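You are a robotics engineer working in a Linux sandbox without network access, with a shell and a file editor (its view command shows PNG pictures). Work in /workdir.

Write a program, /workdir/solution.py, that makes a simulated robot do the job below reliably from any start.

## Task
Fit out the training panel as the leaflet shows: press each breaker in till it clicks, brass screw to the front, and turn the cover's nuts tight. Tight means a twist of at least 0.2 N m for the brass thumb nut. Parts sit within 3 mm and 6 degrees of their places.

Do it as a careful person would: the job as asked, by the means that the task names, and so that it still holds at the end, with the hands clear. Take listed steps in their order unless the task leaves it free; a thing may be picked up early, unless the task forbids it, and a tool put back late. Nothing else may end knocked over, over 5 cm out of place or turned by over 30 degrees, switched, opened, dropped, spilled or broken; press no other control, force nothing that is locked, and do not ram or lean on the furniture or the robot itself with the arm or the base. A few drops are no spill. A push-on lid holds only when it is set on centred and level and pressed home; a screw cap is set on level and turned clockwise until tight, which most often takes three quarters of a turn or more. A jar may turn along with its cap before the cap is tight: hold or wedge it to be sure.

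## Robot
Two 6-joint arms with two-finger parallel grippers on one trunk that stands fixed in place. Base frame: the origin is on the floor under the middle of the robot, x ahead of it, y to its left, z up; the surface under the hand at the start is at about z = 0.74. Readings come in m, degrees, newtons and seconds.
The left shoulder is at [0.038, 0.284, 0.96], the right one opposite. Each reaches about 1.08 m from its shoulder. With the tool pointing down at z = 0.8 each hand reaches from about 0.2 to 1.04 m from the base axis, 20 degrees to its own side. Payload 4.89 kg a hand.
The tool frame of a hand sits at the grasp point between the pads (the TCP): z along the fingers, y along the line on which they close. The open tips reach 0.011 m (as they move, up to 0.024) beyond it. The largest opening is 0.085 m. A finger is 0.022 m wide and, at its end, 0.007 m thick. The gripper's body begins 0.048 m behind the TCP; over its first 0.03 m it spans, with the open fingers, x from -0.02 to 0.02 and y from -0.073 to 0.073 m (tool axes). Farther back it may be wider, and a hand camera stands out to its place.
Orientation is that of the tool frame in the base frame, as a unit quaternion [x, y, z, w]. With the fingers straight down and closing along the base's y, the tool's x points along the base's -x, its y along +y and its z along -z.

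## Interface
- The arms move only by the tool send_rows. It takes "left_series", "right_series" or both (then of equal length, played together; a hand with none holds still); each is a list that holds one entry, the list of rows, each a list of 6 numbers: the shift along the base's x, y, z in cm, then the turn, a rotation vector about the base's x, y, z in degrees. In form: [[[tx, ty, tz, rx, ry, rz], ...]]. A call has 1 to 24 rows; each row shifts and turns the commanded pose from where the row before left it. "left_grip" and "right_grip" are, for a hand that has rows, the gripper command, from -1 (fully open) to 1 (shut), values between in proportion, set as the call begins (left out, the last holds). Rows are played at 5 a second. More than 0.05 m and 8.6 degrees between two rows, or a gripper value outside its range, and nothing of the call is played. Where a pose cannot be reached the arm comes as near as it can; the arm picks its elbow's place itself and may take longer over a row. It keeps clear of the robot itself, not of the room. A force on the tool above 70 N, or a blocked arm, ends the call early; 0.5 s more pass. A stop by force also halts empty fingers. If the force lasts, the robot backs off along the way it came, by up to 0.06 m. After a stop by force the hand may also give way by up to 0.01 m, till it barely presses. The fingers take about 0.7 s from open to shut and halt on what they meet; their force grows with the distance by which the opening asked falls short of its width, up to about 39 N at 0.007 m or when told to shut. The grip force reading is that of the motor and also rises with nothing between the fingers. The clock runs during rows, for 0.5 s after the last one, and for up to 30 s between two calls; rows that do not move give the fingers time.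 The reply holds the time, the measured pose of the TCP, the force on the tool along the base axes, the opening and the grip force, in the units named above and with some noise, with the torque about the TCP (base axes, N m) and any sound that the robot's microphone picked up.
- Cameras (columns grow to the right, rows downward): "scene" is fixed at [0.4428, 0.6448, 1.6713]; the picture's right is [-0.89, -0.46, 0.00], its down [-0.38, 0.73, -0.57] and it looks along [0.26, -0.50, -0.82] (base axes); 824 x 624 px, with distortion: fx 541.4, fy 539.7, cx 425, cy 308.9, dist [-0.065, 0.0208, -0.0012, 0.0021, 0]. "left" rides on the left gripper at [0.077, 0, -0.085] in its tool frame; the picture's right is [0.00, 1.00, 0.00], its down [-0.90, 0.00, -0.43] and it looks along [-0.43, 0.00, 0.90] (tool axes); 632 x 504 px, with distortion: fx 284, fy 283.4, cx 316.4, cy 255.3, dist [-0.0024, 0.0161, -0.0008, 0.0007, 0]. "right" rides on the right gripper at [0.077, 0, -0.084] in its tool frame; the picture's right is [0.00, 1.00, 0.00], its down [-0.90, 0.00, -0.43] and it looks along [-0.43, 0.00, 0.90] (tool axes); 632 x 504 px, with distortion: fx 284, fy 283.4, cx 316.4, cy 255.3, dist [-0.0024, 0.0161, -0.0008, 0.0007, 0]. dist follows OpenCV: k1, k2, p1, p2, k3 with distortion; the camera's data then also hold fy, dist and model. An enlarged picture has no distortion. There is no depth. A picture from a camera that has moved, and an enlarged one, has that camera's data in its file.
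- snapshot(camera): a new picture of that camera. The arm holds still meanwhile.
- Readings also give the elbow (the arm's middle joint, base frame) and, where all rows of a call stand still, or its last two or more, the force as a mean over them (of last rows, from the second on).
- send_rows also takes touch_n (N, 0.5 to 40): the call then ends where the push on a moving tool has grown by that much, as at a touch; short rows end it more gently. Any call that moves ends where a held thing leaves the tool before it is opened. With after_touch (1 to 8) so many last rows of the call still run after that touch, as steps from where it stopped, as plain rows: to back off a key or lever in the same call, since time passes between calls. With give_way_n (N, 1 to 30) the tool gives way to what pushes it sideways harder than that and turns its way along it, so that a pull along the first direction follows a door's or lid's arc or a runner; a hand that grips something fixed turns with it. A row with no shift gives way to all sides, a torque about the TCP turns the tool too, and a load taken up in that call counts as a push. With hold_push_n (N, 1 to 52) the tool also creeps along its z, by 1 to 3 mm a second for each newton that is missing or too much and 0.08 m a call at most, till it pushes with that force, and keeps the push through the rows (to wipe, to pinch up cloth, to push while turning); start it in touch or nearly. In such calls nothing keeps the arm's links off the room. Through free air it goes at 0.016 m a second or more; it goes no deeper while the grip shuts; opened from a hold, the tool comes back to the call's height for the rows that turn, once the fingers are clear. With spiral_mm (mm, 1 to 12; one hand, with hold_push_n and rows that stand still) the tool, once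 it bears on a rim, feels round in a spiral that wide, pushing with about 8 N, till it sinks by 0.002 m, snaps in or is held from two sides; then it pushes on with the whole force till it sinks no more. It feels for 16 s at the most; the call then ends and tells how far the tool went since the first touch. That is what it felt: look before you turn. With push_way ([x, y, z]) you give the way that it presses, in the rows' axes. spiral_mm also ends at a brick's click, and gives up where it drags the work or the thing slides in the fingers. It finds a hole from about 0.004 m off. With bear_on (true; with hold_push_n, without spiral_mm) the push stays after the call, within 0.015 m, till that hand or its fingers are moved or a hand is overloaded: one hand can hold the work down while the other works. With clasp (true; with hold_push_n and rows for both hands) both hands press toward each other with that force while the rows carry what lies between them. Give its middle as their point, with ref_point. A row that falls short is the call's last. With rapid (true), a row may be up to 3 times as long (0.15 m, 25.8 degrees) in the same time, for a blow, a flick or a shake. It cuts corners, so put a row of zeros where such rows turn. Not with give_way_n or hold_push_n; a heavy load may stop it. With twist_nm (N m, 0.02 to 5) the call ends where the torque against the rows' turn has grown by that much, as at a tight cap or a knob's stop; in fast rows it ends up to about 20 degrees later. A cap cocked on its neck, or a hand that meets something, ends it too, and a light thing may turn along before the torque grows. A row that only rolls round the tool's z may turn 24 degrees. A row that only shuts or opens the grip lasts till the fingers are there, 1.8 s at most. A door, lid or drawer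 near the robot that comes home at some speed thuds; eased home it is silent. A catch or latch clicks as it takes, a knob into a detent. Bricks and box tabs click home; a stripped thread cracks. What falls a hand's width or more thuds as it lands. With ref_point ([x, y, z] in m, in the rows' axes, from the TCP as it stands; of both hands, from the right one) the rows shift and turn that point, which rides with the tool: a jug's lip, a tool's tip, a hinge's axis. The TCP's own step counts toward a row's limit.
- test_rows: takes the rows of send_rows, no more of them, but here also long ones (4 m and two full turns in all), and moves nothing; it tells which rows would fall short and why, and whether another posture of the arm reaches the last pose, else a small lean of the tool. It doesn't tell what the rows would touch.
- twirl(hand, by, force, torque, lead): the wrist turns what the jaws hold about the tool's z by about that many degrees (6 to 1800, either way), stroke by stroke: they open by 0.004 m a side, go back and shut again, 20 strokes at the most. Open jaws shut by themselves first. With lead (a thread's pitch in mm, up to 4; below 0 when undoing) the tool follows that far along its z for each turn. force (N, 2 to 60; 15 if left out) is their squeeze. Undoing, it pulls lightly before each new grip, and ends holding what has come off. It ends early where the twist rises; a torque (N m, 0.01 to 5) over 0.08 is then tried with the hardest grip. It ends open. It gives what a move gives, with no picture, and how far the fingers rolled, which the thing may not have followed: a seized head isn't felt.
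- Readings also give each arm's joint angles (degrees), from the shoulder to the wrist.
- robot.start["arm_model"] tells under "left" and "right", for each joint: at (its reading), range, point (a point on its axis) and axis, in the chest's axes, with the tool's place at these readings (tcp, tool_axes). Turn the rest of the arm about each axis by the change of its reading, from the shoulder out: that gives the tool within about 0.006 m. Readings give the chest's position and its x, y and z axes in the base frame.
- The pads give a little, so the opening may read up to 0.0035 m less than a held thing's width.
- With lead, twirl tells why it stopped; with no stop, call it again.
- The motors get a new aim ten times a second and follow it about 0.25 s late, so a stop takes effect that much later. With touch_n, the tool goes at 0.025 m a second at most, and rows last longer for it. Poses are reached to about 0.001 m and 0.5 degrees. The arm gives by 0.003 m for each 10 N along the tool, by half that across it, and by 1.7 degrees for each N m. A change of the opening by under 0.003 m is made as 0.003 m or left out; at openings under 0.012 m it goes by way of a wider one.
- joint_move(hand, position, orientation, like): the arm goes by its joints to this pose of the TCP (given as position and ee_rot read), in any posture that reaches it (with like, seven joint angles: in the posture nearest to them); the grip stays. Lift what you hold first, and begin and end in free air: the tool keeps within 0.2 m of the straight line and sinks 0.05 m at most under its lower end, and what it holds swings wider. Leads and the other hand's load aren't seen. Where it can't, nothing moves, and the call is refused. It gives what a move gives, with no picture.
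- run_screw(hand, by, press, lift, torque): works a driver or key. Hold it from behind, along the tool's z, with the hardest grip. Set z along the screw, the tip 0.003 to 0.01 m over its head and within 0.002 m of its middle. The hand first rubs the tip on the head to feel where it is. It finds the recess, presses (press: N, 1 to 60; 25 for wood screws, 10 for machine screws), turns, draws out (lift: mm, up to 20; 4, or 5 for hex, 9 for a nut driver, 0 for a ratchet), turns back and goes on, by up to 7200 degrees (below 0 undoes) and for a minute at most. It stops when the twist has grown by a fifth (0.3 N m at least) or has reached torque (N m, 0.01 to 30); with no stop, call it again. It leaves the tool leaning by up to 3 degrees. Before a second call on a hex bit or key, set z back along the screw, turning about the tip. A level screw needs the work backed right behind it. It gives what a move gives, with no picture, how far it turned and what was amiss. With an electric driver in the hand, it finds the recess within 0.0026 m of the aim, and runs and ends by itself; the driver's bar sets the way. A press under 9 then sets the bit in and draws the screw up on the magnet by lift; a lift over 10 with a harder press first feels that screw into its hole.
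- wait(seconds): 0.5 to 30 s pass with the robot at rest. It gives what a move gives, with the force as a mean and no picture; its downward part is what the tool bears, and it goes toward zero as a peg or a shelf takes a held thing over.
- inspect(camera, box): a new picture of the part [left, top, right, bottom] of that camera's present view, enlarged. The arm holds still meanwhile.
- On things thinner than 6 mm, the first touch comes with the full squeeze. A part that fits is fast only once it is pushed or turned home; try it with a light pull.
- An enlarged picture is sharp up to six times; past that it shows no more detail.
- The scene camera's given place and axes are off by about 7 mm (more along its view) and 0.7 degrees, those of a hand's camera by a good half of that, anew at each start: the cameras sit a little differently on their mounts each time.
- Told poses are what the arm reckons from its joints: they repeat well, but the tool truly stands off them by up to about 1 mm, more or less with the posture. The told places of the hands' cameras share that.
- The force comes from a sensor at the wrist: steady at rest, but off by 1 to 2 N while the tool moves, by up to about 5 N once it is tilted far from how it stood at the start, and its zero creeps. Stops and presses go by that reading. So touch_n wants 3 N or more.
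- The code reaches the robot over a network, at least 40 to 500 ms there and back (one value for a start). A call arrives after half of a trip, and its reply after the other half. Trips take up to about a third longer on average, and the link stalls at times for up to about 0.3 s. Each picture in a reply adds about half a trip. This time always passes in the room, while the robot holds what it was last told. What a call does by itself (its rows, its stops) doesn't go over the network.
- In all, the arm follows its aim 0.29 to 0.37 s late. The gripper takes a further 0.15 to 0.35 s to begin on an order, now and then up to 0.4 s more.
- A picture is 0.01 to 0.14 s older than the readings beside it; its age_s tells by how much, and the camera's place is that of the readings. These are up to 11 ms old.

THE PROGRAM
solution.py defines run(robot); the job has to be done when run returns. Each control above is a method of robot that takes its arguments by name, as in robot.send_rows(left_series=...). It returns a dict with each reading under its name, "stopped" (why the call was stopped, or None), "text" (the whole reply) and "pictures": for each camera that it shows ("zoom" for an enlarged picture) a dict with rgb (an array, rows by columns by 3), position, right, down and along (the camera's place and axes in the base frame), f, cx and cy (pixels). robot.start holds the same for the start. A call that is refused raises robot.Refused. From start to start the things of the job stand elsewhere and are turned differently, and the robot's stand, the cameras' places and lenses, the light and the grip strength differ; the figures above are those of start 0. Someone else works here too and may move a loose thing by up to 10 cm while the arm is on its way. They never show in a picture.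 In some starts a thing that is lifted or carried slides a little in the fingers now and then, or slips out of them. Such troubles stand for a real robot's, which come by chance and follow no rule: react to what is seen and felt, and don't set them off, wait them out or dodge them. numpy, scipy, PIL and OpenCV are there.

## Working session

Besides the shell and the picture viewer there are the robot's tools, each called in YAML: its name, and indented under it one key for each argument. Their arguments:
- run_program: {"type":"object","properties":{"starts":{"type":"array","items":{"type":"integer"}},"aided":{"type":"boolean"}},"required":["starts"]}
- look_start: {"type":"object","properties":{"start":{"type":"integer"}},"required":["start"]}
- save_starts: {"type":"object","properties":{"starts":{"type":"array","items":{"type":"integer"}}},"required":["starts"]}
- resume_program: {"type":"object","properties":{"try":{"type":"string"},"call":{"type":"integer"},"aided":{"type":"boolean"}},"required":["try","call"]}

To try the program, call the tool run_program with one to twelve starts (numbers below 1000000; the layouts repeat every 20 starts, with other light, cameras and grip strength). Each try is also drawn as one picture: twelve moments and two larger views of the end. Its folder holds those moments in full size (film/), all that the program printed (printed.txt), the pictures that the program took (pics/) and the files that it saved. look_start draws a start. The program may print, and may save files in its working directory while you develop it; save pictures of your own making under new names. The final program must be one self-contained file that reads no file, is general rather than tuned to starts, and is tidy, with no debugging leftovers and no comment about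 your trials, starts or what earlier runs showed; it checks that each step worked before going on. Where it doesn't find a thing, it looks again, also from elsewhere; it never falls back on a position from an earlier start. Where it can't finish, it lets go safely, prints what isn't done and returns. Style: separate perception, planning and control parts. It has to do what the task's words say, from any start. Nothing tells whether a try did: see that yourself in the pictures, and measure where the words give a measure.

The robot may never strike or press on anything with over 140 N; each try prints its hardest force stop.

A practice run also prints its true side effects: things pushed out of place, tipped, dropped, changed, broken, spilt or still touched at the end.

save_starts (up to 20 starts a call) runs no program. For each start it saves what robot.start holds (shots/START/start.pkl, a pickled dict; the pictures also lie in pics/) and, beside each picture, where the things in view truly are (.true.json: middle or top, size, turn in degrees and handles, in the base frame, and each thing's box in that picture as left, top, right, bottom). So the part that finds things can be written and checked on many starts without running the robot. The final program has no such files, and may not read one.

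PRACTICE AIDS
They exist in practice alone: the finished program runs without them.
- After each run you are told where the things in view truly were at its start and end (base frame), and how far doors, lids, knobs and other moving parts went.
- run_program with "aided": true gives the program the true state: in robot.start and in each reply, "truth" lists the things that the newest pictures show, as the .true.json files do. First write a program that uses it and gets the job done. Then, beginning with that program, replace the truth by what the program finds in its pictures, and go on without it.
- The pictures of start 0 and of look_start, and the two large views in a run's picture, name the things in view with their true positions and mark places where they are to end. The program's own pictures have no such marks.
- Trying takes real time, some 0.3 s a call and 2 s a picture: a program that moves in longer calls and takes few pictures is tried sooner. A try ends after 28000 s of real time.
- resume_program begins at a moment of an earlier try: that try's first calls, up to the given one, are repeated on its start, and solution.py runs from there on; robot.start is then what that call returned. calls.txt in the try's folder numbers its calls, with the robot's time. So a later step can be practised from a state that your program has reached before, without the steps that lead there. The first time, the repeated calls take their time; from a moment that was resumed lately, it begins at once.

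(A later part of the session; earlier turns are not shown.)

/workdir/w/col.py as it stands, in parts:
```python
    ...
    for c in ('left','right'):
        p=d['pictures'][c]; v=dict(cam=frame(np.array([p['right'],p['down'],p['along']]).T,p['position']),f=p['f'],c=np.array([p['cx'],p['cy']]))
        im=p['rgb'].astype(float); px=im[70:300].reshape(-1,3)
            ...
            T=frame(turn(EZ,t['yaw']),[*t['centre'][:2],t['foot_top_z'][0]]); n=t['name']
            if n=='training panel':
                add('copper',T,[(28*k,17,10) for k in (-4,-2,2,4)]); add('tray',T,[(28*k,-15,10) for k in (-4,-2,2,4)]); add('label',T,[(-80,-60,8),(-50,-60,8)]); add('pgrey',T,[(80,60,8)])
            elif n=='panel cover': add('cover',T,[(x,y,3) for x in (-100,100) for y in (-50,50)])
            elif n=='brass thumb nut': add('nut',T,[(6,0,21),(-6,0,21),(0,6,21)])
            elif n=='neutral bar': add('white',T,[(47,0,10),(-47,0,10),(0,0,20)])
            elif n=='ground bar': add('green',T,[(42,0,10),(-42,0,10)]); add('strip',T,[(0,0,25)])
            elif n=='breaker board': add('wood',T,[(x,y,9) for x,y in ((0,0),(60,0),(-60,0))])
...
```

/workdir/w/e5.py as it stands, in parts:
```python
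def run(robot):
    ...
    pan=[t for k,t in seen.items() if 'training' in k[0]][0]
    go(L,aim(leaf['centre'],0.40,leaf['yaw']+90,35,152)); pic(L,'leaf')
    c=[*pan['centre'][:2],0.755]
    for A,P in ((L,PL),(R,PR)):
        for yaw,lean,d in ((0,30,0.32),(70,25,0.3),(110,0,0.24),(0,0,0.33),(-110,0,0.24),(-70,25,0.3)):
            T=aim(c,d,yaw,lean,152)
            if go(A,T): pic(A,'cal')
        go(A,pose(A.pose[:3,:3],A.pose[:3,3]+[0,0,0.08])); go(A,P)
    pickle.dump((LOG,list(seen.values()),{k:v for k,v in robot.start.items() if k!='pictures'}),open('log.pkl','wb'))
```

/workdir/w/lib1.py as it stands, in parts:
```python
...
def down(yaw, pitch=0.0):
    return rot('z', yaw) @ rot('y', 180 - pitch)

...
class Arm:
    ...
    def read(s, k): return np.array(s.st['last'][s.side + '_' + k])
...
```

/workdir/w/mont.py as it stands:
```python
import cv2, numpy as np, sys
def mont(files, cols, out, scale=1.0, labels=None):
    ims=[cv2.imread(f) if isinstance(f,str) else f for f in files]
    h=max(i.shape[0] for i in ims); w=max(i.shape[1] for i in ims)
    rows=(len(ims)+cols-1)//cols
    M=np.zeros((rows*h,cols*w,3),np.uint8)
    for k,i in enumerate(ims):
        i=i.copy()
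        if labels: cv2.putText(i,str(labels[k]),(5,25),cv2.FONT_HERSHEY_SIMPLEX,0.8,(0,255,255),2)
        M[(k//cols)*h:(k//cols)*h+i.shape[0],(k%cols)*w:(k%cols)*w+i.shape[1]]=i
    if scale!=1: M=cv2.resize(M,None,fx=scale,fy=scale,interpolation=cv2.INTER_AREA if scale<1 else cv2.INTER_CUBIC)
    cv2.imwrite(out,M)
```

View /workdir/w/a.png

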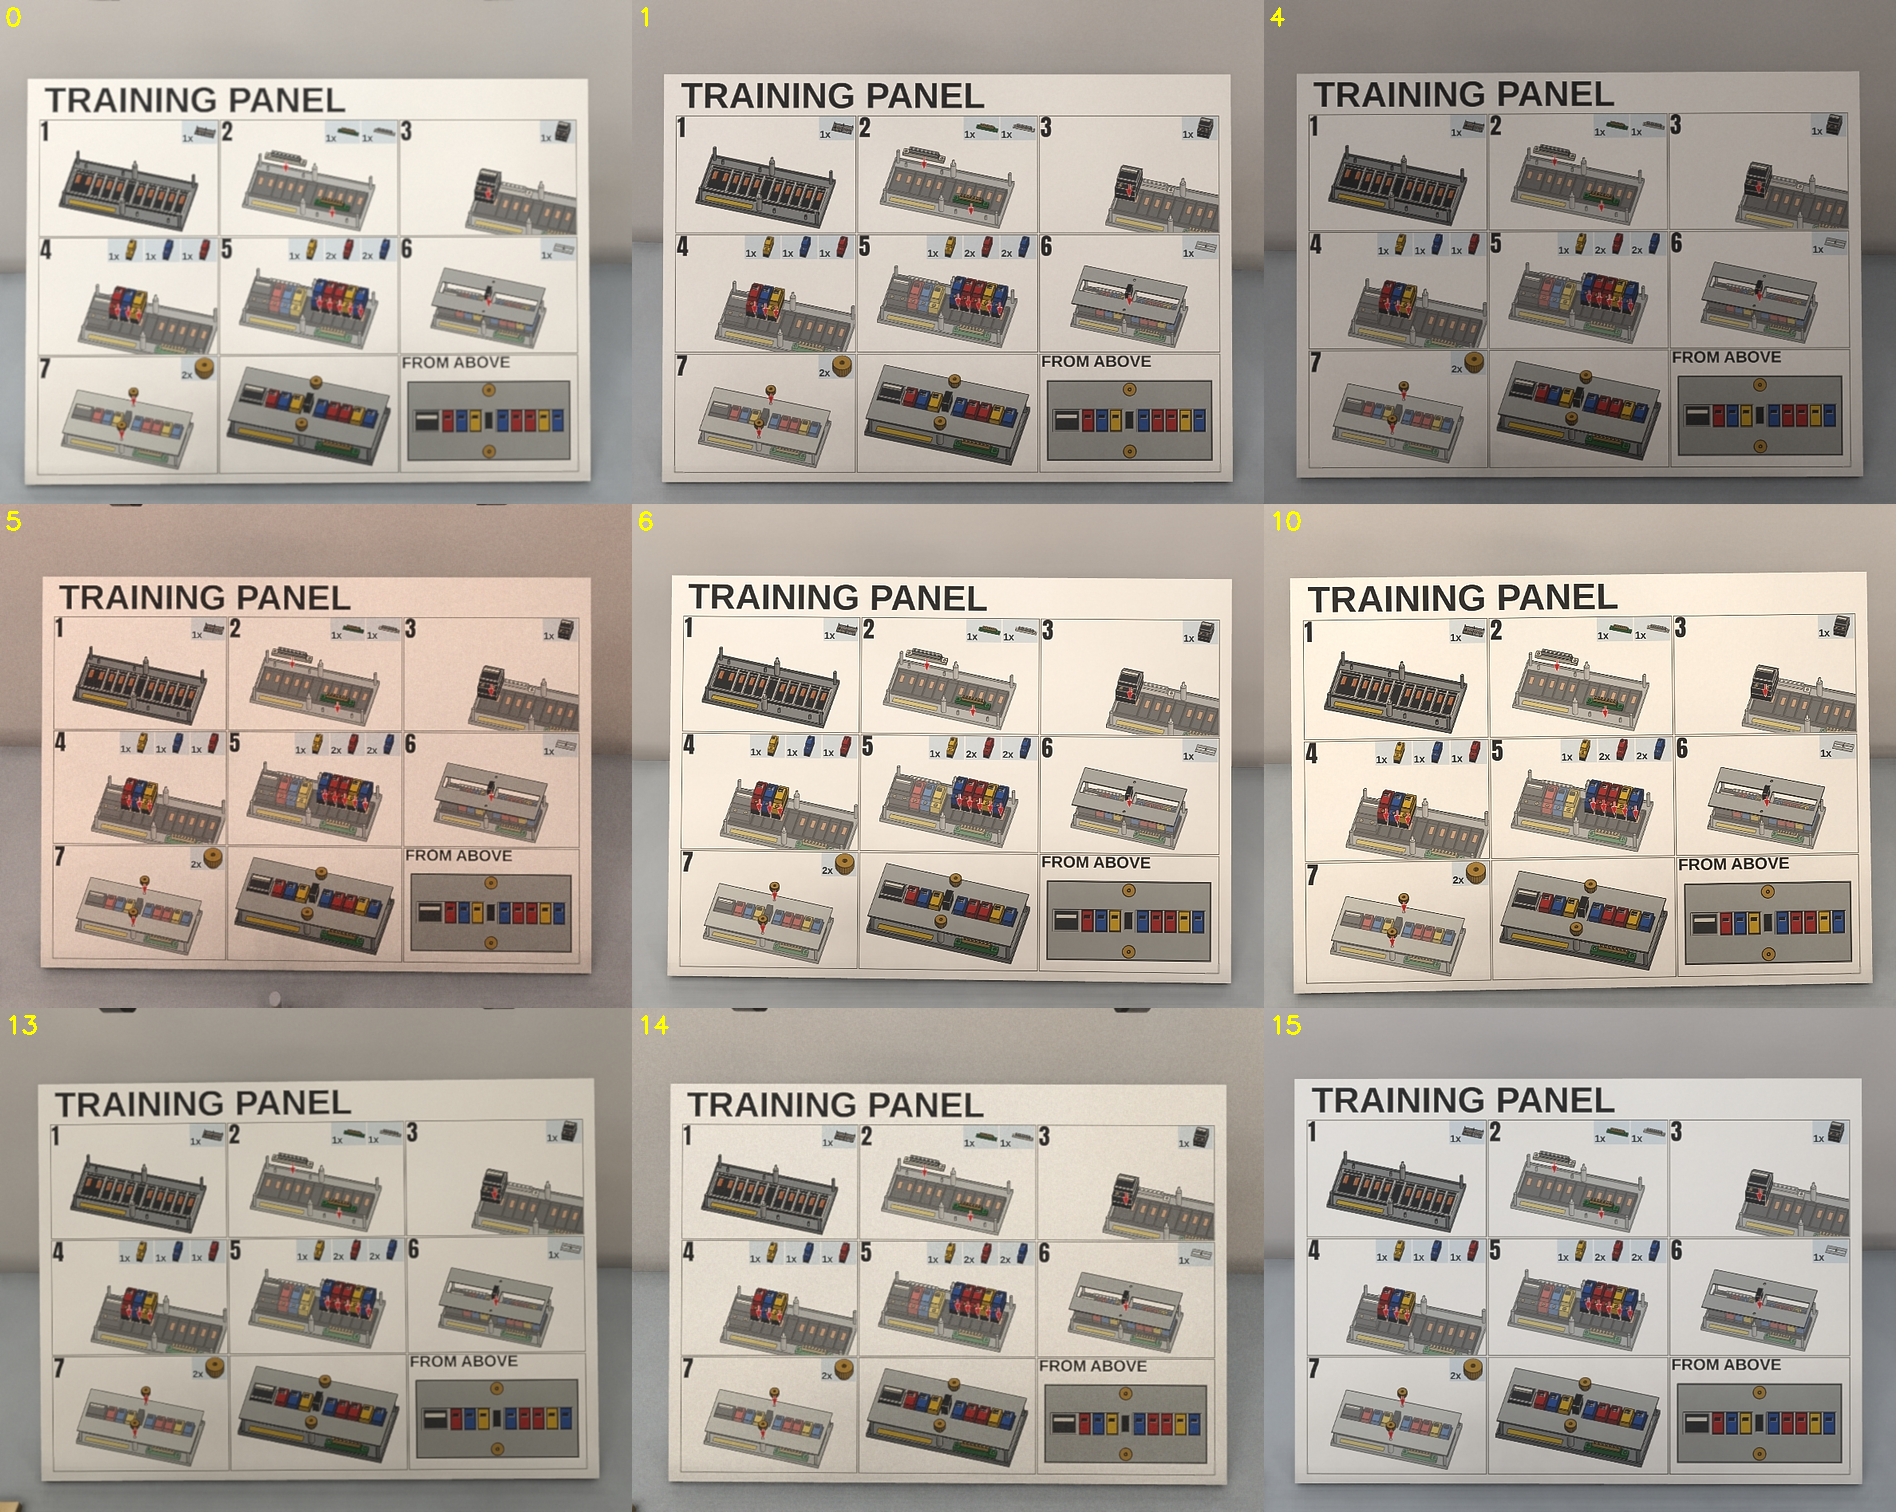

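View /workdir/w/b.png

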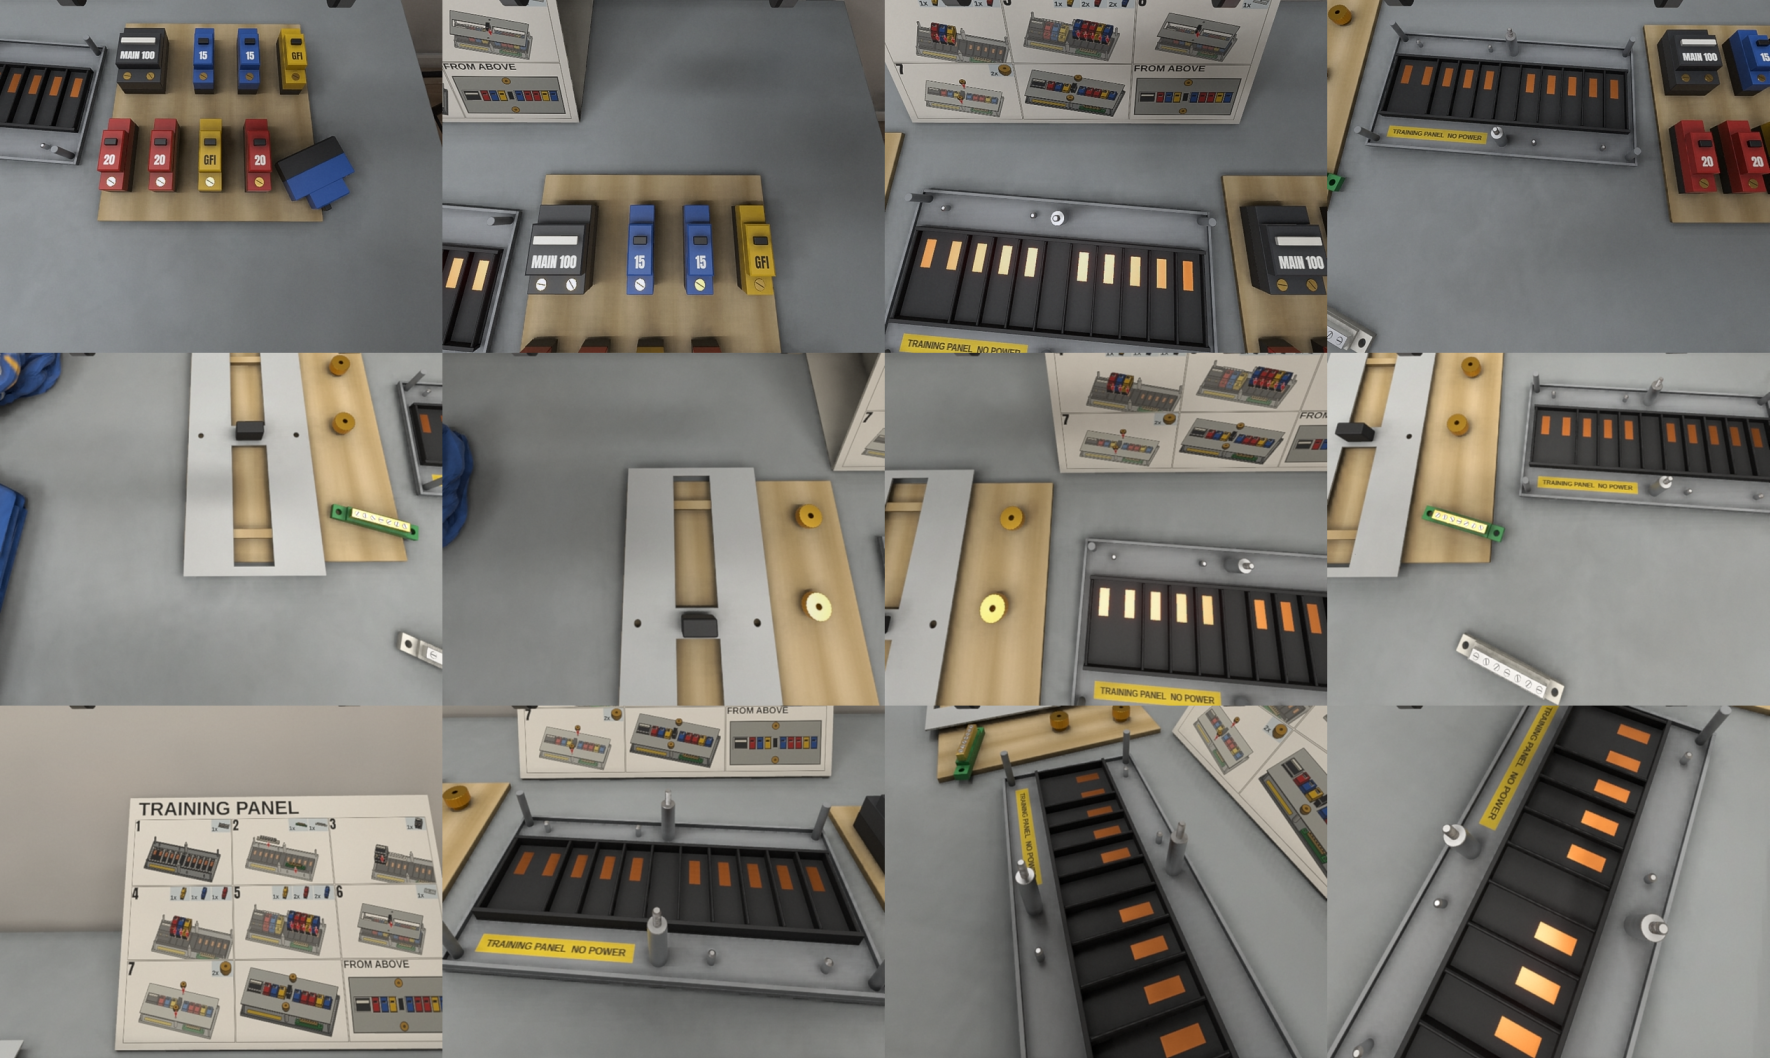

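```bash
cd /workdir
cat > src/a_geometry.py <<'E'
"""Fits out the training panel: bars, breakers, cover and thumb nuts, as the leaflet shows.

Geometry and models   the things of the job, the gripper, and how each is held
Perception            finds and measures these models in the hand cameras' pictures
Planning              arm kinematics, clearance, routes, and the choice of grasps
Control               the arms' moves, the checked steps, and the job as a whole
"""
import itertools
from collections import namedtuple
from functools import cached_property, lru_cache

import cv2
import numpy as np
from scipy.optimize import least_squares, linear_sum_assignment
from scipy.spatial.transform import Rotation

MM = 0.001
EX, EY, EZ = np.eye(3)


# =============================================================================
# Geometry
# =============================================================================

def turn(axis, degrees):
    """Rotation matrix about a unit axis."""
    return cv2.Rodrigues(np.asarray(axis, float) * np.radians(degrees))[0]


def turn_vector(matrix):
    """Rotation vector of a matrix, in radians."""
    return Rotation.from_matrix(matrix).as_rotvec()


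def frame(rotation=np.eye(3), place=(0, 0, 0)):
    """A pose as a 4 x 4 matrix; stacks of rotations and places give a stack of poses."""
    pose = np.zeros(np.broadcast_shapes(np.shape(rotation)[:-2], np.shape(place)[:-1]) + (4, 4))
    pose[..., :3, :3], pose[..., :3, 3], pose[..., 3, 3] = rotation, place, 1
    return pose


def frame_from_axes(axes, place):
    return frame(Rotation.from_matrix(np.array(axes, float).T).as_matrix(), place)


def inverse(pose):
    return frame(pose[:3, :3].T, -pose[:3, :3].T @ pose[:3, 3])


def carry(pose, points):
    """Points given in the frame `pose`, expressed in its parent frame."""
    return np.asarray(points) @ pose[:3, :3].T + pose[:3, 3]


def shifted(pose, shift):
    return frame(pose[:3, :3], pose[:3, 3] + shift)


def nudge(step, pivot=np.zeros(3)):
    """The motion of a shift (step[:3]) and a turn about a pivot (step[3:], radians)."""
    rotation = Rotation.from_rotvec(step[..., 3:]).as_matrix()
    return frame(rotation, pivot - (rotation @ pivot[..., None])[..., 0] + step[..., :3])


def gap(a, b):
    """Distance (m) and angle (degrees) between two poses."""
    angle = np.degrees(np.linalg.norm(turn_vector(a[:3, :3] @ b[:3, :3].T)))
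    return np.linalg.norm(a[:3, 3] - b[:3, 3]), angle


def yaw_of(pose):
    return np.degrees(np.arctan2(pose[1, 0], pose[0, 0]))


def tilt_of(pose):
    return np.degrees(np.arccos(np.clip(pose[2, 2], -1, 1)))


def unit(vectors):
    return vectors / np.linalg.norm(vectors, axis=-1, keepdims=True)


def spread(shifts_mm, turns_degrees):
    """How far a pose may be off, along and about three axes."""
    return np.r_[np.ones(3) * shifts_mm * MM, np.radians(np.ones(3) * turns_degrees)]


def pointing_down(yaw, lean=0.0):
    """Tool orientation. At yaw 0 the camera is on the robot's side; a lean lowers it."""
    return turn(EZ, yaw) @ turn(EY, 180 - lean)


def directions(count):
    """Unit vectors spread evenly over the sphere."""
    k = np.arange(count) + 0.5
    z, angle = 1 - 2 * k / count, np.pi * (1 + 5 ** 0.5) * k
    return np.c_[np.sqrt(1 - z * z) * np.cos(angle), np.sqrt(1 - z * z) * np.sin(angle), z]


E
cat > src/b_shape.py <<'E'
class Solid(namedtuple("Solid", "middle half colour round")):
    """A box, or the upright cylinder inside it. A flat one is a mark on a face."""

    def moved(self, shift):
        return self._replace(middle=self.middle + shift)

    def edge_rows(self, spacing):
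        """Rows of: a point on an edge, a half step along it, and two directions across it."""
        middle, half = self.middle, self.half
        if self.round:
            count = max(8, int(2 * np.pi * half[0] / spacing))
            for k, z in itertools.product(range(count), {-half[2], half[2]}):
                out = turn(EZ, 360 * k / count) @ EX
                yield middle + half[0] * out + z * EZ, np.cross(EZ, out) * 0.1 * half[0], out, EZ
            return
        for order in ((0, 1, 2), (1, 2, 0), (2, 0, 1)):
            (along, u, v), (length, du, dv) = np.eye(3)[list(order)], half[list(order)]
            count = int(round(2 * length / spacing))
            for k, a, b in itertools.product(range(count), {-du, du}, {-dv, dv}):
                point = middle + along * length * ((2 * k + 1) / count - 1) + a * u + b * v
                yield point, along * 0.7 * length / count, u, v

    def face_points(self, spacing, rng):
        """Random points just outside the faces."""
        areas = np.roll(self.half, 1) * np.roll(self.half, 2)
        count = int(8 * areas.sum() / spacing ** 2) + 8
        points = rng.uniform(-0.9, 0.9, (count, 3))
        axis = rng.choice(3, count, p=areas / areas.sum())
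        points[np.arange(count), axis] = rng.choice([-1, 1], count)
        if self.round:
            radius = np.abs(points[:, :2]).max(1, keepdims=True)
            points[:, :2] = unit(points[:, :2]) * radius
        return self.middle + points * (self.half + 0.02 * MM)


def span(middle, half):
    return middle - half, middle + half


def box(x, y, z, colour, round_=False):
    """A solid from its ranges in mm."""
    low, high = np.array([x, y, z], float).T * MM
    return Solid((low + high) / 2, np.abs(high - low) / 2, colour, round_)


def cylinder(x, y, radius, z, colour):
    return box(span(x, radius), span(y, radius), z, colour, True)


Samples = namedtuple("Samples", "points detail weights seen")


class Shape:
    """A rigid thing made of solids, with sample points on its edges and faces."""

    SIGHT_LINES = directions(240)
    SAMPLE_COUNT = 110

    def __init__(self, solids, spacing=4 * MM):
        self.solids = solids
        self.spacing = spacing
        bodies = [solid for solid in solids if solid.half[2] > 0]
        self.middles, self.halves, self.colours, self.rounds = map(np.array, zip(*bodies))
        self.low = (self.middles - self.halves).min(0)
        self.high = (self.middles + self.halves).max(0)
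        self.middle = (self.low + self.high) / 2
        self.radius = np.linalg.norm(self.high - self.low) / 2
        self.corners = np.array(list(itertools.product(*zip(self.low, self.high))))

    def distances(self, points):
        """Signed distance from each point to each solid."""
        offset = np.abs(points[:, None] - self.middles)
        over = offset - self.halves
        radial = np.hypot(offset[..., 0], offset[..., 1]) - self.halves[:, 0]
        over[:, self.rounds, 0] = radial[:, self.rounds]
        over[:, self.rounds, 1] = -1.0
        return np.linalg.norm(np.maximum(over, 0), axis=2) + np.minimum(over.max(2), 0)

    def hides(self, points, eye, margin=-0.2 * MM):
        """Which points have a solid between them and the eye (both in this shape's frame)."""
        start = points[:, None] - self.middles
        way = (eye - points)[:, None]
        way = np.where(np.abs(way) < 1e-9, 1e-9, way)
        halves = self.halves + margin
        first, second = (-halves - start) / way, (halves - start) / way
        enter, leave = np.minimum(first, second).max(2), np.maximum(first, second).min(2)
        a = (way[..., :2] ** 2).sum(2)
        b = (start[..., :2] * way[..., :2]).sum(2)
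        square = b * b - a * ((start[..., :2] ** 2).sum(2) - halves[:, 0] ** 2)
        root = np.sqrt(np.maximum(square, 0))
        enter = np.where(self.rounds, np.maximum(enter, (-b - root) / a), enter)
        leave = np.where(self.rounds, np.minimum(leave, (-b + root) / a), leave)
        return (np.minimum(leave, 1) > np.maximum(enter, 0) + 1e-9).any(1)

    def _colour_at(self, points):
        distance = self.distances(points)
        return np.where(distance.min(1) < 0, self.colours[distance.argmin(1)], "")

    @cached_property
    def edge_rows(self):
        """Points on all edges that show, each with a half step along its edge."""
        rows = []
        for solid in self.solids:
            found = np.array(list(solid.edge_rows(self.spacing))).reshape(-1, 4, 3)
            if solid.half[2] > 0:
                point, _, u, v = found.transpose(1, 0, 2)
                around = np.array([self._colour_at(point + 0.1 * MM * (a * u + b * v))
                                   for a, b in itertools.product((1, -1), repeat=2)])
                filled = (around != "").sum(0)
                flush = (filled == 2) & ((around == solid.colour).sum(0) == 2)
                found = found[(filled < 4) & ~flush]
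            rows.append(found[:, :2])
        return np.concatenate(rows)

    def edges(self, eye):
        """The edge points that the eye sees, outlines of cylinders included."""
        rows = [self.edge_rows]
        for middle, half in zip(self.middles[self.rounds], self.halves[self.rounds]):
            to_eye = (eye - middle) * (1, 1, 0)
            cosine = half[0] / max(np.linalg.norm(to_eye), 1e-6)
            count = int(round(2 * half[2] / self.spacing))
            if cosine < 0.5 and count:
                heights = half[2] * ((2 * np.arange(count) + 1) / count - 1)
                steps = np.tile(EZ * 0.7 * half[2] / count, (count, 1))
                for sign in (1, -1):
                    out = turn(EZ, sign * np.degrees(np.arccos(cosine))) @ unit(to_eye)
                    rows.append(np.stack([middle + half[0] * out + np.outer(heights, EZ), steps], 1))
        rows = np.concatenate(rows)
        rows = rows[~self.hides(rows[:, 0], eye)]
        return rows[:, 0], rows[:, 1]

    def _samples(self, points, detail, groups):
        """A few of the points, small groups well represented, and from where each is seen."""
        rng = np.random.default_rng(0)
        _, group, sizes = np.unique(groups, return_inverse=True, return_counts=True)
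        chance = sizes[group] ** -0.6
        kept = rng.choice(len(points), min(self.SAMPLE_COUNT, len(points)), False, chance / chance.sum())
        seen = [~self.hides(points[kept], self.middle + line, -0.1 * MM) for line in self.SIGHT_LINES]
        return Samples(points[kept].astype(np.float32), detail[kept], np.ones(len(kept)), np.array(seen))

    @cached_property
    def edge_samples(self):
        points, steps = self.edge_rows.transpose(1, 0, 2)
        return self._samples(points, unit(steps).astype(np.float32), np.zeros(len(points)))

    @cached_property
    def face_samples(self):
        rng = np.random.default_rng(0)
        points, colours = np.zeros((0, 3)), np.zeros(0, int)
        for solid in self.solids:
            covered = (np.abs(points - solid.middle) < solid.half + 0.1 * MM).all(1) & (solid.half[2] == 0)
            new = solid.face_points(self.spacing / 2, rng)
            new = new[(self.distances(new).min(1) > 0) & (solid.colour in COLOURS)]
            points = np.r_[points[~covered], new]
            colours = np.r_[colours[~covered], [COLOURS.index(solid.colour) for _ in new]].astype(int)
        return self._samples(points, colours, colours)


E
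cat > src/c_models.py <<'E'
# =============================================================================
# Models (sizes in mm; a thing's origin is the middle of its underside)
# =============================================================================

COLOURS = ("red", "blue", "yellow", "green", "brass", "copper", "black", "grey", "white")
SIDES = (1, -1)
SLOT_PITCH = 28
SLOTS = (-3, -2, -1, 1, 2, 3, 4, 5)
UPRIGHT = np.eye(3)
ON_SIDE = [turn(EY, 90), turn(EY, -90)]
ON_END = [turn(EX, 90), turn(EX, -90)]
LEAFLET_LEAN = turn(EX, 60.3)

# The pads close along `axis` on `width`, their tips at `height` when they come from above.
Grip = namedtuple("Grip", "axis width height")

# `key` is the colour near the middle, `rests` the ways it can lie, `period` its symmetry about z.
# It is fitted with the first of its grips, and `how` names the way it goes home.
Part = namedtuple("Part", "name shape key rests period grips how", defaults=((), None))


def panel_solids():
    solids = [box(span(0, 166), span(0, 80), (0, 8), "grey"),
              box(span(0, 157), span(0, 38.6), (8, 9.5), "black")]
    for side in SIDES:
        solids += [box(span(0, 166), span(78.5 * side, 1.5), (8, 13.5), "grey"),
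                   box(span(164.5 * side, 1.5), span(0, 80), (8, 13.5), "grey"),
                   box(span(0, 157), span(40.3 * side, 1.7), (8, 21), "black"),
                   cylinder(0, 62 * side, 7, (8, 55), "steel"),
                   cylinder(0, 62 * side, 3, (55, 71), "steel")]
        solids += [cylinder(156 * end, 70 * side, 4, (8, 55), "grey") for end in SIDES]
    solids += [box(span(SLOT_PITCH * (k + 0.5), 1.1), span(0, 38.6), (9.5, 20), "black")
               for k in range(-6, 6) if k != -5]
    solids += [cylinder(x, y, 3, (8, 18), "steel") for x, y in ((-132, 62), (-32, 62), (40, -62), (124, -62))]
    solids += [box(span(SLOT_PITCH * k, 5), span(17, 13), (9.5, 9.5), "copper") for k in (-5, -4, *SLOTS)]
    return solids + [box((-145, -19.5), span(-60, 7), (8, 8), "yellow")]


def leaflet_solids():
    solids = [box(span(0, 210), (0, 297), (-2, 0), "white"),
              box((74, 194.5), (16.5, 73.5), (0, 0), "plate")]
    solids += [cylinder(134.2, y, 4.5, (0, 0), "brass") for y in (22.4, 67.6)]
    solids += [box(span(134.2 + 10.25 * k, 4.2), span(44.6, 7.6), (0, 0), "printed") for k in SLOTS]
    solids += [box(span(x, 0.6), (7.5, 267), (0, 0), "line") for x in (-201, -67.2, 67.2, 201)]
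    return solids + [box(span(0, 201), span(y, 0.6), (0, 0), "line") for y in (7.5, 93.7, 180.7, 267)]


def breaker(name, colour, half, toggle_half, toggle_colour, screws):
    solids = [box(span(0, half), span(0, 38), (0, 22), "black"),
              box(span(0, half), span(0, 38), (22, 45), colour),
              box(span(0, half - 0.7), span(0, 21), (45, 61), colour),
              box(span(0, toggle_half), (4.5, 12), (61, 68), toggle_colour)]
    solids += [cylinder(x, -30, 4.65, (45, 45), "brass") for x in screws]
    grips = [Grip(EY, 42, 48), Grip(EY, 76, 20), Grip(EX, 2 * half, 28)]
    return Part(name, Shape(solids, 3 * MM), colour, [UPRIGHT] + ON_SIDE + ON_END, 360, grips, "press")


def bar(name, colour, half, metal):
    solids = [box(span(0, half), span(0, 8), (0, 10), colour),
              box(span(0, half - 15), span(0, 7.9), (10, 15), colour),
              box(span(0, half - 17), span(0, 5), (15, 25), metal)]
    solids += [cylinder((half - 7) * end, 0, 3.5, (10, 10), "hole") for end in SIDES]
    return Part(name, Shape(solids, 3 * MM), colour, [UPRIGHT, ON_END[0]], 180, [Grip(EY, 10, 16.5)], "lay")


def cover():
    solids = [box(span(0, 164), span(50.25 * side, 27.75), (0, 3), "white") for side in SIDES]
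    solids += [box(x, span(0, 22.5), (0, 3), "white") for x in ((-164, -154.5), span(0, 13.5), (154.5, 164))]
    solids += [box(span(0, 7.5), span(0, 17), (3, 33), "black")]
    solids += [cylinder(0, 62 * side, 3.5, (3, 3), "hole") for side in SIDES]
    return Part("cover", Shape(solids, 6 * MM), "black", [UPRIGHT], 180, [Grip(EY, 34, 12)], "lay")


def nut():
    solids = [cylinder(0, 0, 8.7, (0, 8), "brass"), cylinder(0, 0, 12.8, (8, 21), "brass"),
              cylinder(0, 0, 3.1, (21, 21), "hole")]
    return Part("thumb nut", Shape(solids, 2 * MM), "brass", [UPRIGHT], 30, [Grip(EY, 26, 9)], "screw")


PANEL = Part("panel", Shape(panel_solids(), 6 * MM), "black", [UPRIGHT], 360)
LEAFLET = Part("leaflet", Shape(leaflet_solids(), 8 * MM), "white", [LEAFLET_LEAN], 360)
MAIN = breaker("main breaker", "black", 26.5, 20, "white", (-13, 13))
BREAKERS = [breaker(f"{colour} breaker", colour, 12.5, 6, "black", (0,)) for colour in COLOURS[:3]]
NEUTRAL_BAR = bar("neutral bar", "white", 57, "steel")
GROUND_BAR = bar("ground bar", "green", 49, "brass")
COVER = cover()
NUT = nut()
STOCK = [(COVER, 1), *zip(BREAKERS, (3, 3, 2)), (MAIN, 1), (GROUND_BAR, 1), (NUT, 2), (NEUTRAL_BAR, 1)]


class Thing:
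    """A model and where it is."""

    def __init__(self, part, pose):
        self.part, self.shape, self.pose = part, part.shape, pose

    @property
    def middle(self):
        return carry(self.pose, self.shape.middle)

    @property
    def bottom(self):
        return carry(self.pose, self.shape.edge_rows[:, 0])[:, 2].min()


E
cat > src/d_perception.py <<'E'
# =============================================================================
# Perception
# =============================================================================

def ramp(value, start, end):
    return np.clip((value - start) / (end - start), 0, 1)


class Camera:
    """What is learnt about a hand camera: the table's colour in it, and its mounting error."""

    def __init__(self):
        self.table_colour = None
        self.mount = np.eye(4)

    def balance(self, views):
        pixels = np.concatenate([view.rgb[::4, ::4].reshape(-1, 3) for view in views]).astype(np.float32)
        plain = (np.ptp(pixels, axis=1) < 0.35 * pixels.max(1)) & (pixels.mean(1) > 0.6 * np.median(pixels))
        self.table_colour = np.median(pixels[plain], axis=0)


class View:
    """A picture without distortion, its camera's place, and the things that rode with the hand."""

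    def __init__(self, picture, camera, blockers=()):
        self.rgb = picture["rgb"]
        self.told = frame_from_axes([picture[k] for k in ("right", "down", "along")], picture["position"])
        self.focal, self.centre = picture["f"], np.array([picture["cx"], picture["cy"]])
        self.size = np.array(self.rgb.shape[1::-1])
        self.camera, self.blockers = camera, list(blockers)
        self._edge_fields = {}

    @property
    def pose(self):
        return self.told @ self.camera.mount

    @property
    def eye(self):
        return self.pose[:3, 3]

    def project(self, points, pose=None):
        local = carry(inverse(self.pose if pose is None else pose), points)
        return local[..., :2] / np.maximum(local[..., 2:], MM) * self.focal + self.centre

    def pixel_size(self, points):
        return carry(inverse(self.pose), points)[..., 2] / self.focal

    def on_plane(self, pixels, height):
        rays = np.c_[(pixels - self.centre) / self.focal, np.ones(len(pixels))] @ self.pose[:3, :3].T
        return self.eye + rays * ((height - self.eye[2]) / np.minimum(rays[:, 2:], -0.05))

    def shows(self, points, others=(), border=4):
        """Which points lie in the picture with nothing known in front of them."""
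        pixels = self.project(points)
        shown = ((pixels > border) & (pixels < self.size - 1 - border)).all(-1)
        for thing in (*self.blockers, *others):
            back = inverse(thing.pose)
            shown[shown] = ~thing.shape.hides(carry(back, points[shown]), carry(back, self.eye), 0.5 * MM)
        return shown

    @cached_property
    def shade(self):
        """Logarithm of the picture, so that an edge counts alike in light and shadow."""
        return np.log(cv2.GaussianBlur(self.rgb.astype(np.float32), (0, 0), 0.8) + 20)

    @cached_property
    def colours(self):
        """For each of COLOURS, how well each pixel matches it."""
        rgb = cv2.GaussianBlur(self.rgb.astype(np.float32), (0, 0), 1.0)
        hue, saturation, value = cv2.split(cv2.cvtColor(rgb / self.camera.table_colour, cv2.COLOR_RGB2HSV))

        def tinted(middle, half, least):
            off = np.abs((hue - middle + 180) % 360 - 180)
            return ramp(off, half + 8, half) * ramp(saturation, least - 0.12, least) * ramp(value, 0.1, 0.2)

        glare = ramp(value, 1.5, 1.9) + ramp(rgb.max(2), 235, 250)
        pale = ramp(saturation, 0.36, 0.24)
        maps = dict(red=tinted(0, 10, 0.42), blue=tinted(221, 16, 0.38), green=tinted(118, 36, 0.3),
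                    yellow=tinted(46, 7, 0.58), brass=tinted(42, 10, 0.58) + glare,
                    copper=tinted(22, 8, 0.52) + glare,
                    black=ramp(value, 0.8, 0.55) * ramp(saturation * value, 0.2, 0.12),
                    grey=pale * ramp(value, 0.4, 0.6), white=pale * ramp(value, 0.6, 1.15))
        return np.minimum([maps[colour] for colour in COLOURS], 1)

    def edge_field(self, blur):
        """Edge strength times cosine and sine of twice the gradient's angle, blurred by so many pixels."""
        level = max(0, round(2 * np.log2(blur)))
        if level not in self._edge_fields:
            dx, dy = (cv2.Sobel(self.shade, -1, *order, scale=1 / 8) for order in ((1, 0), (0, 1)))
            field = np.dstack([(dx * dx - dy * dy).mean(2), (2 * dx * dy).mean(2)])
            field /= (dx * dx + dy * dy).mean(2)[..., None] + 0.02 ** 2
            sigma = 2 ** (level / 2)
            self._edge_fields[level] = cv2.GaussianBlur(field, (0, 0), sigma) * np.hypot(1, 0.6 * sigma)
        return self._edge_fields[level]


def likeness(shape, poses, views, slack, others=None):
    """For many poses at once: how well the colours agree, and the edges within `slack` metres.

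    With `others` given the poses lie close together, and what hides the first counts for all.
    """
    sums = np.zeros((2, 3, len(poses)))
    middle = carry(poses[0], shape.middle)
    for view in views:
        local = (inverse(view.pose) @ poses).astype(np.float32)
        rotation, place = local[:, :3, :3], local[:, :3, 3:]
        to_eye = -(place * rotation).sum(1) - shape.middle
        line = np.argmax(to_eye @ Shape.SIGHT_LINES.T, axis=1)
        for kind, samples in enumerate((shape.face_samples, shape.edge_samples)):
            x, y, z = (rotation @ samples.points.T + place).transpose(1, 0, 2)
            x, y = x / np.maximum(z, MM), y / np.maximum(z, MM)
            u, v = ((a * view.focal + np.float32(c + 0.5)).astype(int) for a, c in zip((x, y), view.centre))
            facing = samples.seen[line]
            shown = facing & (u >= 0) & (v >= 0) & (u < view.size[0]) & (v < view.size[1])
            if others is not None:
                shown &= view.shows(carry(poses[0], samples.points), others)
            pixel = np.where(shown, v * view.size[0] + u, 0)
            if kind == 0:
                match = view.colours.reshape(len(COLOURS), -1)[samples.detail, pixel]
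            else:
                tx, ty, tz = (rotation @ samples.detail.T).transpose(1, 0, 2)
                tx, ty = tx - x * tz, ty - y * tz
                blur = slack * view.focal / np.linalg.norm(middle - view.eye)
                field = view.edge_field(blur).reshape(-1, 2).take(pixel, axis=0)
                match = field[..., 0] * (ty * ty - tx * tx) - field[..., 1] * 2 * tx * ty
                match = np.clip(match / (tx * tx + ty * ty + 0.01), -0.3, 1)
            sums[kind] += (match * shown).sum(1), shown.sum(1), facing.sum(1) / len(views)
    least = 0.6 if others is None else 0.1
    return sums[:, 0] / np.maximum(sums[:, 1], least * sums[:, 2] + 1)


def search(shape, pose, views, doubt, others=(), axes=UPRIGHT):
    """The best pose within about `doubt` (along `axes`), by trying many and narrowing down."""
    rng = np.random.default_rng(0)
    best = pose[None]
    reach = max(doubt[:3].max(), 0.6 * shape.radius * doubt[3:].max())
    for scale, count in ((1, 1200), (0.4, 500), (0.15, 400)):
        steps = (rng.normal(size=(count, 2, 3)) * doubt.reshape(2, 3) * scale @ axes.T).reshape(-1, 6)
        parents = best[np.arange(count) % len(best)]
        middles = parents[:, :3, :3] @ shape.middle + parents[:, :3, 3]
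        poses = np.concatenate([best, nudge(steps, middles) @ parents])
        score = likeness(shape, poses, views, max(0.5 * reach * scale, 0.6 * MM), others).sum(0)
        best = poses[np.argsort(-score)[:6]]
    return best[0]


def match_edges(view, points, steps, reach):
    """Across each projected edge, the likeliest edge in the picture within `reach` metres."""
    pixels = view.project(points)
    along = view.project(points + steps) - pixels
    normals = unit(along[:, ::-1] * (-1, 1) + 1e-9)
    radius = max(reach / np.median(view.pixel_size(points)), 1.5)
    offsets = np.arange(-np.ceil(radius) - 1.5, np.ceil(radius) + 1.6, 0.5)
    grid = (pixels[:, None, None] + offsets[:, None, None] * normals[:, None, None]
            + np.linspace(-1, 1, 5)[:, None] * along[:, None, None]).astype(np.float32)
    profile = cv2.remap(view.shade, grid.reshape(len(points), -1, 2), None, cv2.INTER_LINEAR,
                        borderMode=cv2.BORDER_REPLICATE)
    profile = np.exp(profile).reshape(len(points), len(offsets), 5, 3).mean(2)
    slope = np.linalg.norm(profile[:, 2:] - profile[:, :-2], axis=2)
    before, here, after = slope[:, :-2], slope[:, 1:-1], slope[:, 2:]
    contrast = here / profile[:, 2:-2].mean(2)
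    strength = np.where((here > before) & (here >= after), contrast ** 2 / (contrast ** 2 + 0.04 ** 2), 0)
    rows, k = np.arange(len(points)), np.argmax(strength * np.exp(-(offsets[2:-2] / radius) ** 2), axis=1)
    a, b, c = before[rows, k], here[rows, k], after[rows, k]
    offset = offsets[2:-2][k] + np.clip(0.25 * (a - c) / np.minimum(a - 2 * b + c, -1e-9), -0.25, 0.25)
    return pixels + offset[:, None] * normals, normals, strength[rows, k]


# `support` is the share of the model's visible edge points that lie on edges of the pictures.
Sighting = namedtuple("Sighting", "pose support colour count")


def fit(shape, pose, views, doubt, others=(), axes=UPRIGHT, expected=None):
    """Draws the model's edges onto those of the pictures, staying near the expected pose."""
    expected = pose if expected is None else expected
    stiffness = np.kron(np.eye(2), axes.T) / doubt[:, None]
    visible = []
    for view in views:
        points, steps = shape.edges(carry(inverse(pose), view.eye))
        shown = view.shows(carry(pose, points), others)
        if shown.sum() > 5:
            visible.append((view, points[shown], steps[shown]))
    if not visible:
        return Sighting(pose, 0.0, 0.0, 0)
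    for reach in np.array([3, 2, 1.5, 1, 1, 0.8, 0.8]) * MM:
        pivot = carry(pose, shape.middle)
        rows = []
        for view, points, steps in visible:
            points = carry(pose, points)
            found, normals, strength = match_edges(view, points, steps @ pose[:3, :3].T, reach)
            pixels, size = view.project(points), view.pixel_size(points)
            across = np.c_[normals, -((pixels - view.centre) * normals).sum(1) / view.focal]
            across = across @ view.pose[:3, :3].T
            miss = ((found - pixels) * normals).sum(1) * size
            rows.append(np.c_[across, np.cross(points - pivot, across), miss, strength, size])
        rows = np.concatenate(rows)
        jacobian, (miss, strength, size) = rows[:, :6], rows[:, 6:].T
        home = np.r_[carry(expected, shape.middle) - pivot, turn_vector(expected[:3, :3] @ pose[:3, :3].T)]
        noise, step = np.maximum(reach / 3, 0.5 * size), np.zeros(6)
        for _ in range(4):
            weight = strength / (noise ** 2 + (miss - jacobian @ step) ** 2) * min(1, 60 / len(miss))
            step = np.linalg.solve((jacobian.T * weight) @ jacobian + stiffness.T @ stiffness,
                                   (jacobian.T * weight) @ miss + stiffness.T @ stiffness @ home)
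        pose = nudge(step, pivot) @ pose
    support = np.mean(strength * (np.abs(miss) < np.maximum(0.6 * MM, size)))
    colour = likeness(shape, pose[None], views, MM, others)[0, 0]
    return Sighting(pose, support, colour, len(miss))


def locate(shape, pose, views, doubt, others=(), axes=UPRIGHT):
    """Measures a thing that is known to within `doubt`."""
    near = fit(shape, pose, views, doubt, others, axes)
    far = fit(shape, search(shape, pose, views, doubt, others, axes), views, doubt, others, axes, pose)
    return far if far.support + far.colour > near.support + near.colour + 0.02 else near


def candidates(part, view, level, rests, others):
    """The likeliest poses of a part in one picture, resting at about this height."""
    shape, found = part.shape, []
    step = 2.5 * MM + 0.045 * shape.radius
    yaws = np.linspace(0, part.period, 1 + int(np.radians(part.period) * shape.radius / step / 1.7), False)
    pixel = (view.eye[2] - level) / view.focal
    stride = max(1, round(step / pixel))
    key = cv2.blur(view.colours[COLOURS.index(part.key)], (2 * stride + 1,) * 2)[::stride, ::stride]
    pixels = np.argwhere(key > 0.3)[:, ::-1] * stride
    for rest in rests:
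        seeds = view.on_plane(pixels, level + np.ptp(shape.corners @ rest[2]) / 2)
        seeds = seeds[view.shows(seeds, others) & in_work_area(seeds)]
        rotations = np.array([turn(EZ, yaw) @ rest for yaw in yaws])
        for batch in np.array_split(seeds, 1 + len(seeds) * len(yaws) // 4000):
            if len(batch):
                poses = frame(rotations, batch[:, None] - rotations @ shape.middle).reshape(-1, 4, 4)
                score = likeness(shape, poses, [view], 0.6 * step).sum(0)
                found += [(score[k], poses[k]) for k in np.argsort(-score)[:60]]
    return found


def in_work_area(points):
    return (np.abs(points[:, 0] - 0.7) < 0.55) & (np.abs(points[:, 1]) < 0.75)


def best_views(views, point, count=3):
    """The views that show a point nearest to their middle."""
    off = [np.abs(view.project(point) / view.size - 0.5).max() for view in views]
    return [views[k] for k in np.argsort(off)[:count] if off[k] < 0.55]


def detect(part, count, views, level, others):
    """Finds up to `count` things of one kind, apart from the other things."""
    shape = part.shape
    ranked = sorted((c for view in views for c in candidates(part, view, level, part.rests, others)),
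                    key=lambda candidate: -candidate[0])
    tried, sightings = [], []
    for _, pose in ranked:
        place = carry(pose, shape.middle)
        if all(np.linalg.norm(place - other_place) > 0.35 * shape.radius or gap(pose, other)[1] > 35
               for other_place, other in tried):
            tried.append((place, pose))
            near = best_views(views, place)
            pose = search(shape, pose, near, spread(4, np.array([3, 3, 6]) * 0.05 / max(shape.radius, 0.05)), others)
            sightings.append(fit(shape, pose, near, spread(5, 5), others))
            if len(tried) >= 5 + 5 * count:
                break
    return sorted(sightings, key=lambda s: -s.support - s.colour)


E
cat > w/dev.py <<'E'
import sys,glob,pickle,time,os
sys.path.insert(0,'/workdir/w')
from mont import mont
for _f in sorted(glob.glob('/workdir/src/*.py')): exec(compile(open(_f).read(),_f,'exec'))
np.set_printoptions(suppress=True,precision=3,linewidth=170)
S8=[0,1,4,5,6,10,13,14,15,16]
NAMES={'training panel':PANEL,'panel leaflet':LEAFLET,'neutral bar':NEUTRAL_BAR,'ground bar':GROUND_BAR,'panel cover':COVER,'main breaker':MAIN,'twenty amp breaker':BREAKERS[0],'fifteen amp breaker':BREAKERS[1],'ground fault breaker':BREAKERS[2],'brass thumb nut':NUT}
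def load8(s):
    L,tr,st=pickle.load(open(f'/workdir/runs/008_start{s}/log.pkl','rb'))
    cams={'left':Camera(),'right':Camera()}; V={}
    for tag,d,o in L:
        k,side=tag.split('_'); v=View(o['pictures']['zoom'],cams[side]); v.side=side; V.setdefault(k,[]).append(v)
    for side,c in cams.items(): c.balance([v for v in V['survey'] if v.side==side])
    return V,cams,[t for t in tr if t['name'] in NAMES],st
def overlay(v,things,sc=1.5,flip=True):
    im=cv2.resize(v.rgb[...,::-1],None,fx=sc,fy=sc,interpolation=cv2.INTER_CUBIC)
    for t in things:
        P,D=t.shape.edges(carry(inverse(t.pose),v.eye))
        ok=v.shows(carry(t.pose,P)); P,D=P[ok],D[ok]
        a=(v.project(carry(t.pose,P-D*0.6))+0.5)*sc-0.5; b=(v.project(carry(t.pose,P+D*0.6))+0.5)*sc-0.5
        for p,q in zip(a,b): cv2.line(im,tuple((p*16).astype(int).tolist()),tuple((q*16).astype(int).tolist()),(255,0,255),1,cv2.LINE_AA,4)
    return im[::-1,::-1].copy() if flip else im
E
cat > w/t1.py <<'E'
from dev import *
for s in map(int,sys.argv[1:]):
    V,cams,tr,st=load8(s); known=[]
    for part,n in [(PANEL,1),(LEAFLET,1)]+STOCK:
        t0=time.time()
        views=V['leafwide'] if part is LEAFLET else V['survey']
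        R=detect(part,n,views,0.74+(0 if part is PANEL else 0.004 if part is LEAFLET else 0.018 if part is COVER else 0.006),known)
        T=[t for t in tr if NAMES[t['name']] is part]; acc=[]; rej=None; txt=[]
        for r in R:
            th=Thing(part,r.pose)
            if any(np.linalg.norm(th.middle-a.middle)<0.02 for a in acc): continue
            if len(acc)<n:
                acc.append(th); t=min(T,key=lambda t:np.linalg.norm(t['centre']-th.middle))
                txt.append(f"[{r.support:.2f} {r.colour:.2f} e{np.linalg.norm(t['centre']-th.middle)*1000:.0f} y{(yaw_of(r.pose)-t['yaw']+part.period/2)%part.period-part.period/2:.0f} t{tilt_of(r.pose):.0f}/{t['tilt']}]")
            elif rej is None: rej=r
        known+=acc
        print(s,part.name.ljust(14),f'{time.time()-t0:.1f}s',*txt,'| next',rej and f'{rej.support:.2f} {rej.colour:.2f}')
    mont([overlay(v,known,1) for v in V['survey']+V['leafwide']],3,'a.png')
E
cd w && time python3 t1.py 13 0
```

```text
13 panel          4.0s [0.59 0.86 e3 y0 t1/0] | next 0.37 0.61
13 leaflet        0.8s [0.71 0.67 e21 y-0 t59/0] | next 0.59 0.77
13 cover          1.4s [0.71 0.96 e3 y0 t1/0] | next 0.18 0.81
13 red breaker    2.0s [0.78 0.82 e7 y-0 t1/0] [0.75 0.72 e9 y0 t1/0] [0.71 0.72 e8 y-0 t1/0] | next 0.44 0.44
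13 blue breaker   2.1s [0.74 0.99 e6 y57 t89/90] [0.76 0.75 e8 y-0 t0/0] [0.67 0.76 e7 y0 t1/0] | next 0.48 0.94
13 yellow breaker 2.3s [0.85 0.92 e8 y180 t0/0] [0.90 0.69 e8 y-0 t1/0] | next 0.57 0.58
13 main breaker   13.2s [0.37 0.78 e166 y-8 t95/0] | next 0.40 0.75
13 ground bar     1.0s [0.65 0.39 e1 y-0 t1/0] | next 0.56 0.24
13 thumb nut      1.5s [0.62 0.95 e2 y15 t4/0] [0.58 0.89 e2 y7 t3/0] | next 0.39 0.61
13 neutral bar    10.8s [0.47 0.87 e487 y22 t6/0] | next 0.37 0.84
0 panel          3.4s [0.54 0.92 e5 y1 t0/0] | next 0.33 0.64
0 leaflet        0.6s [0.48 0.86 e134 y163 t60/0] | next 0.41 0.90
0 cover          1.1s [0.92 0.99 e7 y0 t1/0] | next 0.14 0.76
0 red breaker    3.0s [0.82 0.74 e3 y0 t1/0] [0.71 0.78 e3 y0 t0/0] [0.54 0.89 e5 y177 t85/90] | next 0.27 0.79
0 blue breaker   2.0s [0.85 0.72 e2 y0 t1/0] [0.86 0.71 e3 y0 t1/0] [0.78 0.66 e3 y-180 t0/0] | next 0.58 0.62
0 yellow breaker 2.3s [0.80 0.92 e2 y108 t89/90] [0.87 0.81 e3 y0 t0/0] | next 0.50 0.70
0 main breaker   13.0s [0.41 0.89 e281 y38 t96/0] | next 0.39 0.75
0 ground bar     1.0s [0.73 0.46 e7 y0 t1/0] | next 0.39 0.34
0 thumb nut      1.0s [0.82 0.97 e8 y-8 t3/0] [0.87 0.92 e8 y2 t2/0] | next 0.75 1.00
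0 neutral bar    10.8s [0.71 0.61 e8 y-0 t1/0] | next 0.22 0.77
real	1m18.352s
user	2m27.331s
sys	0m5.226s
```

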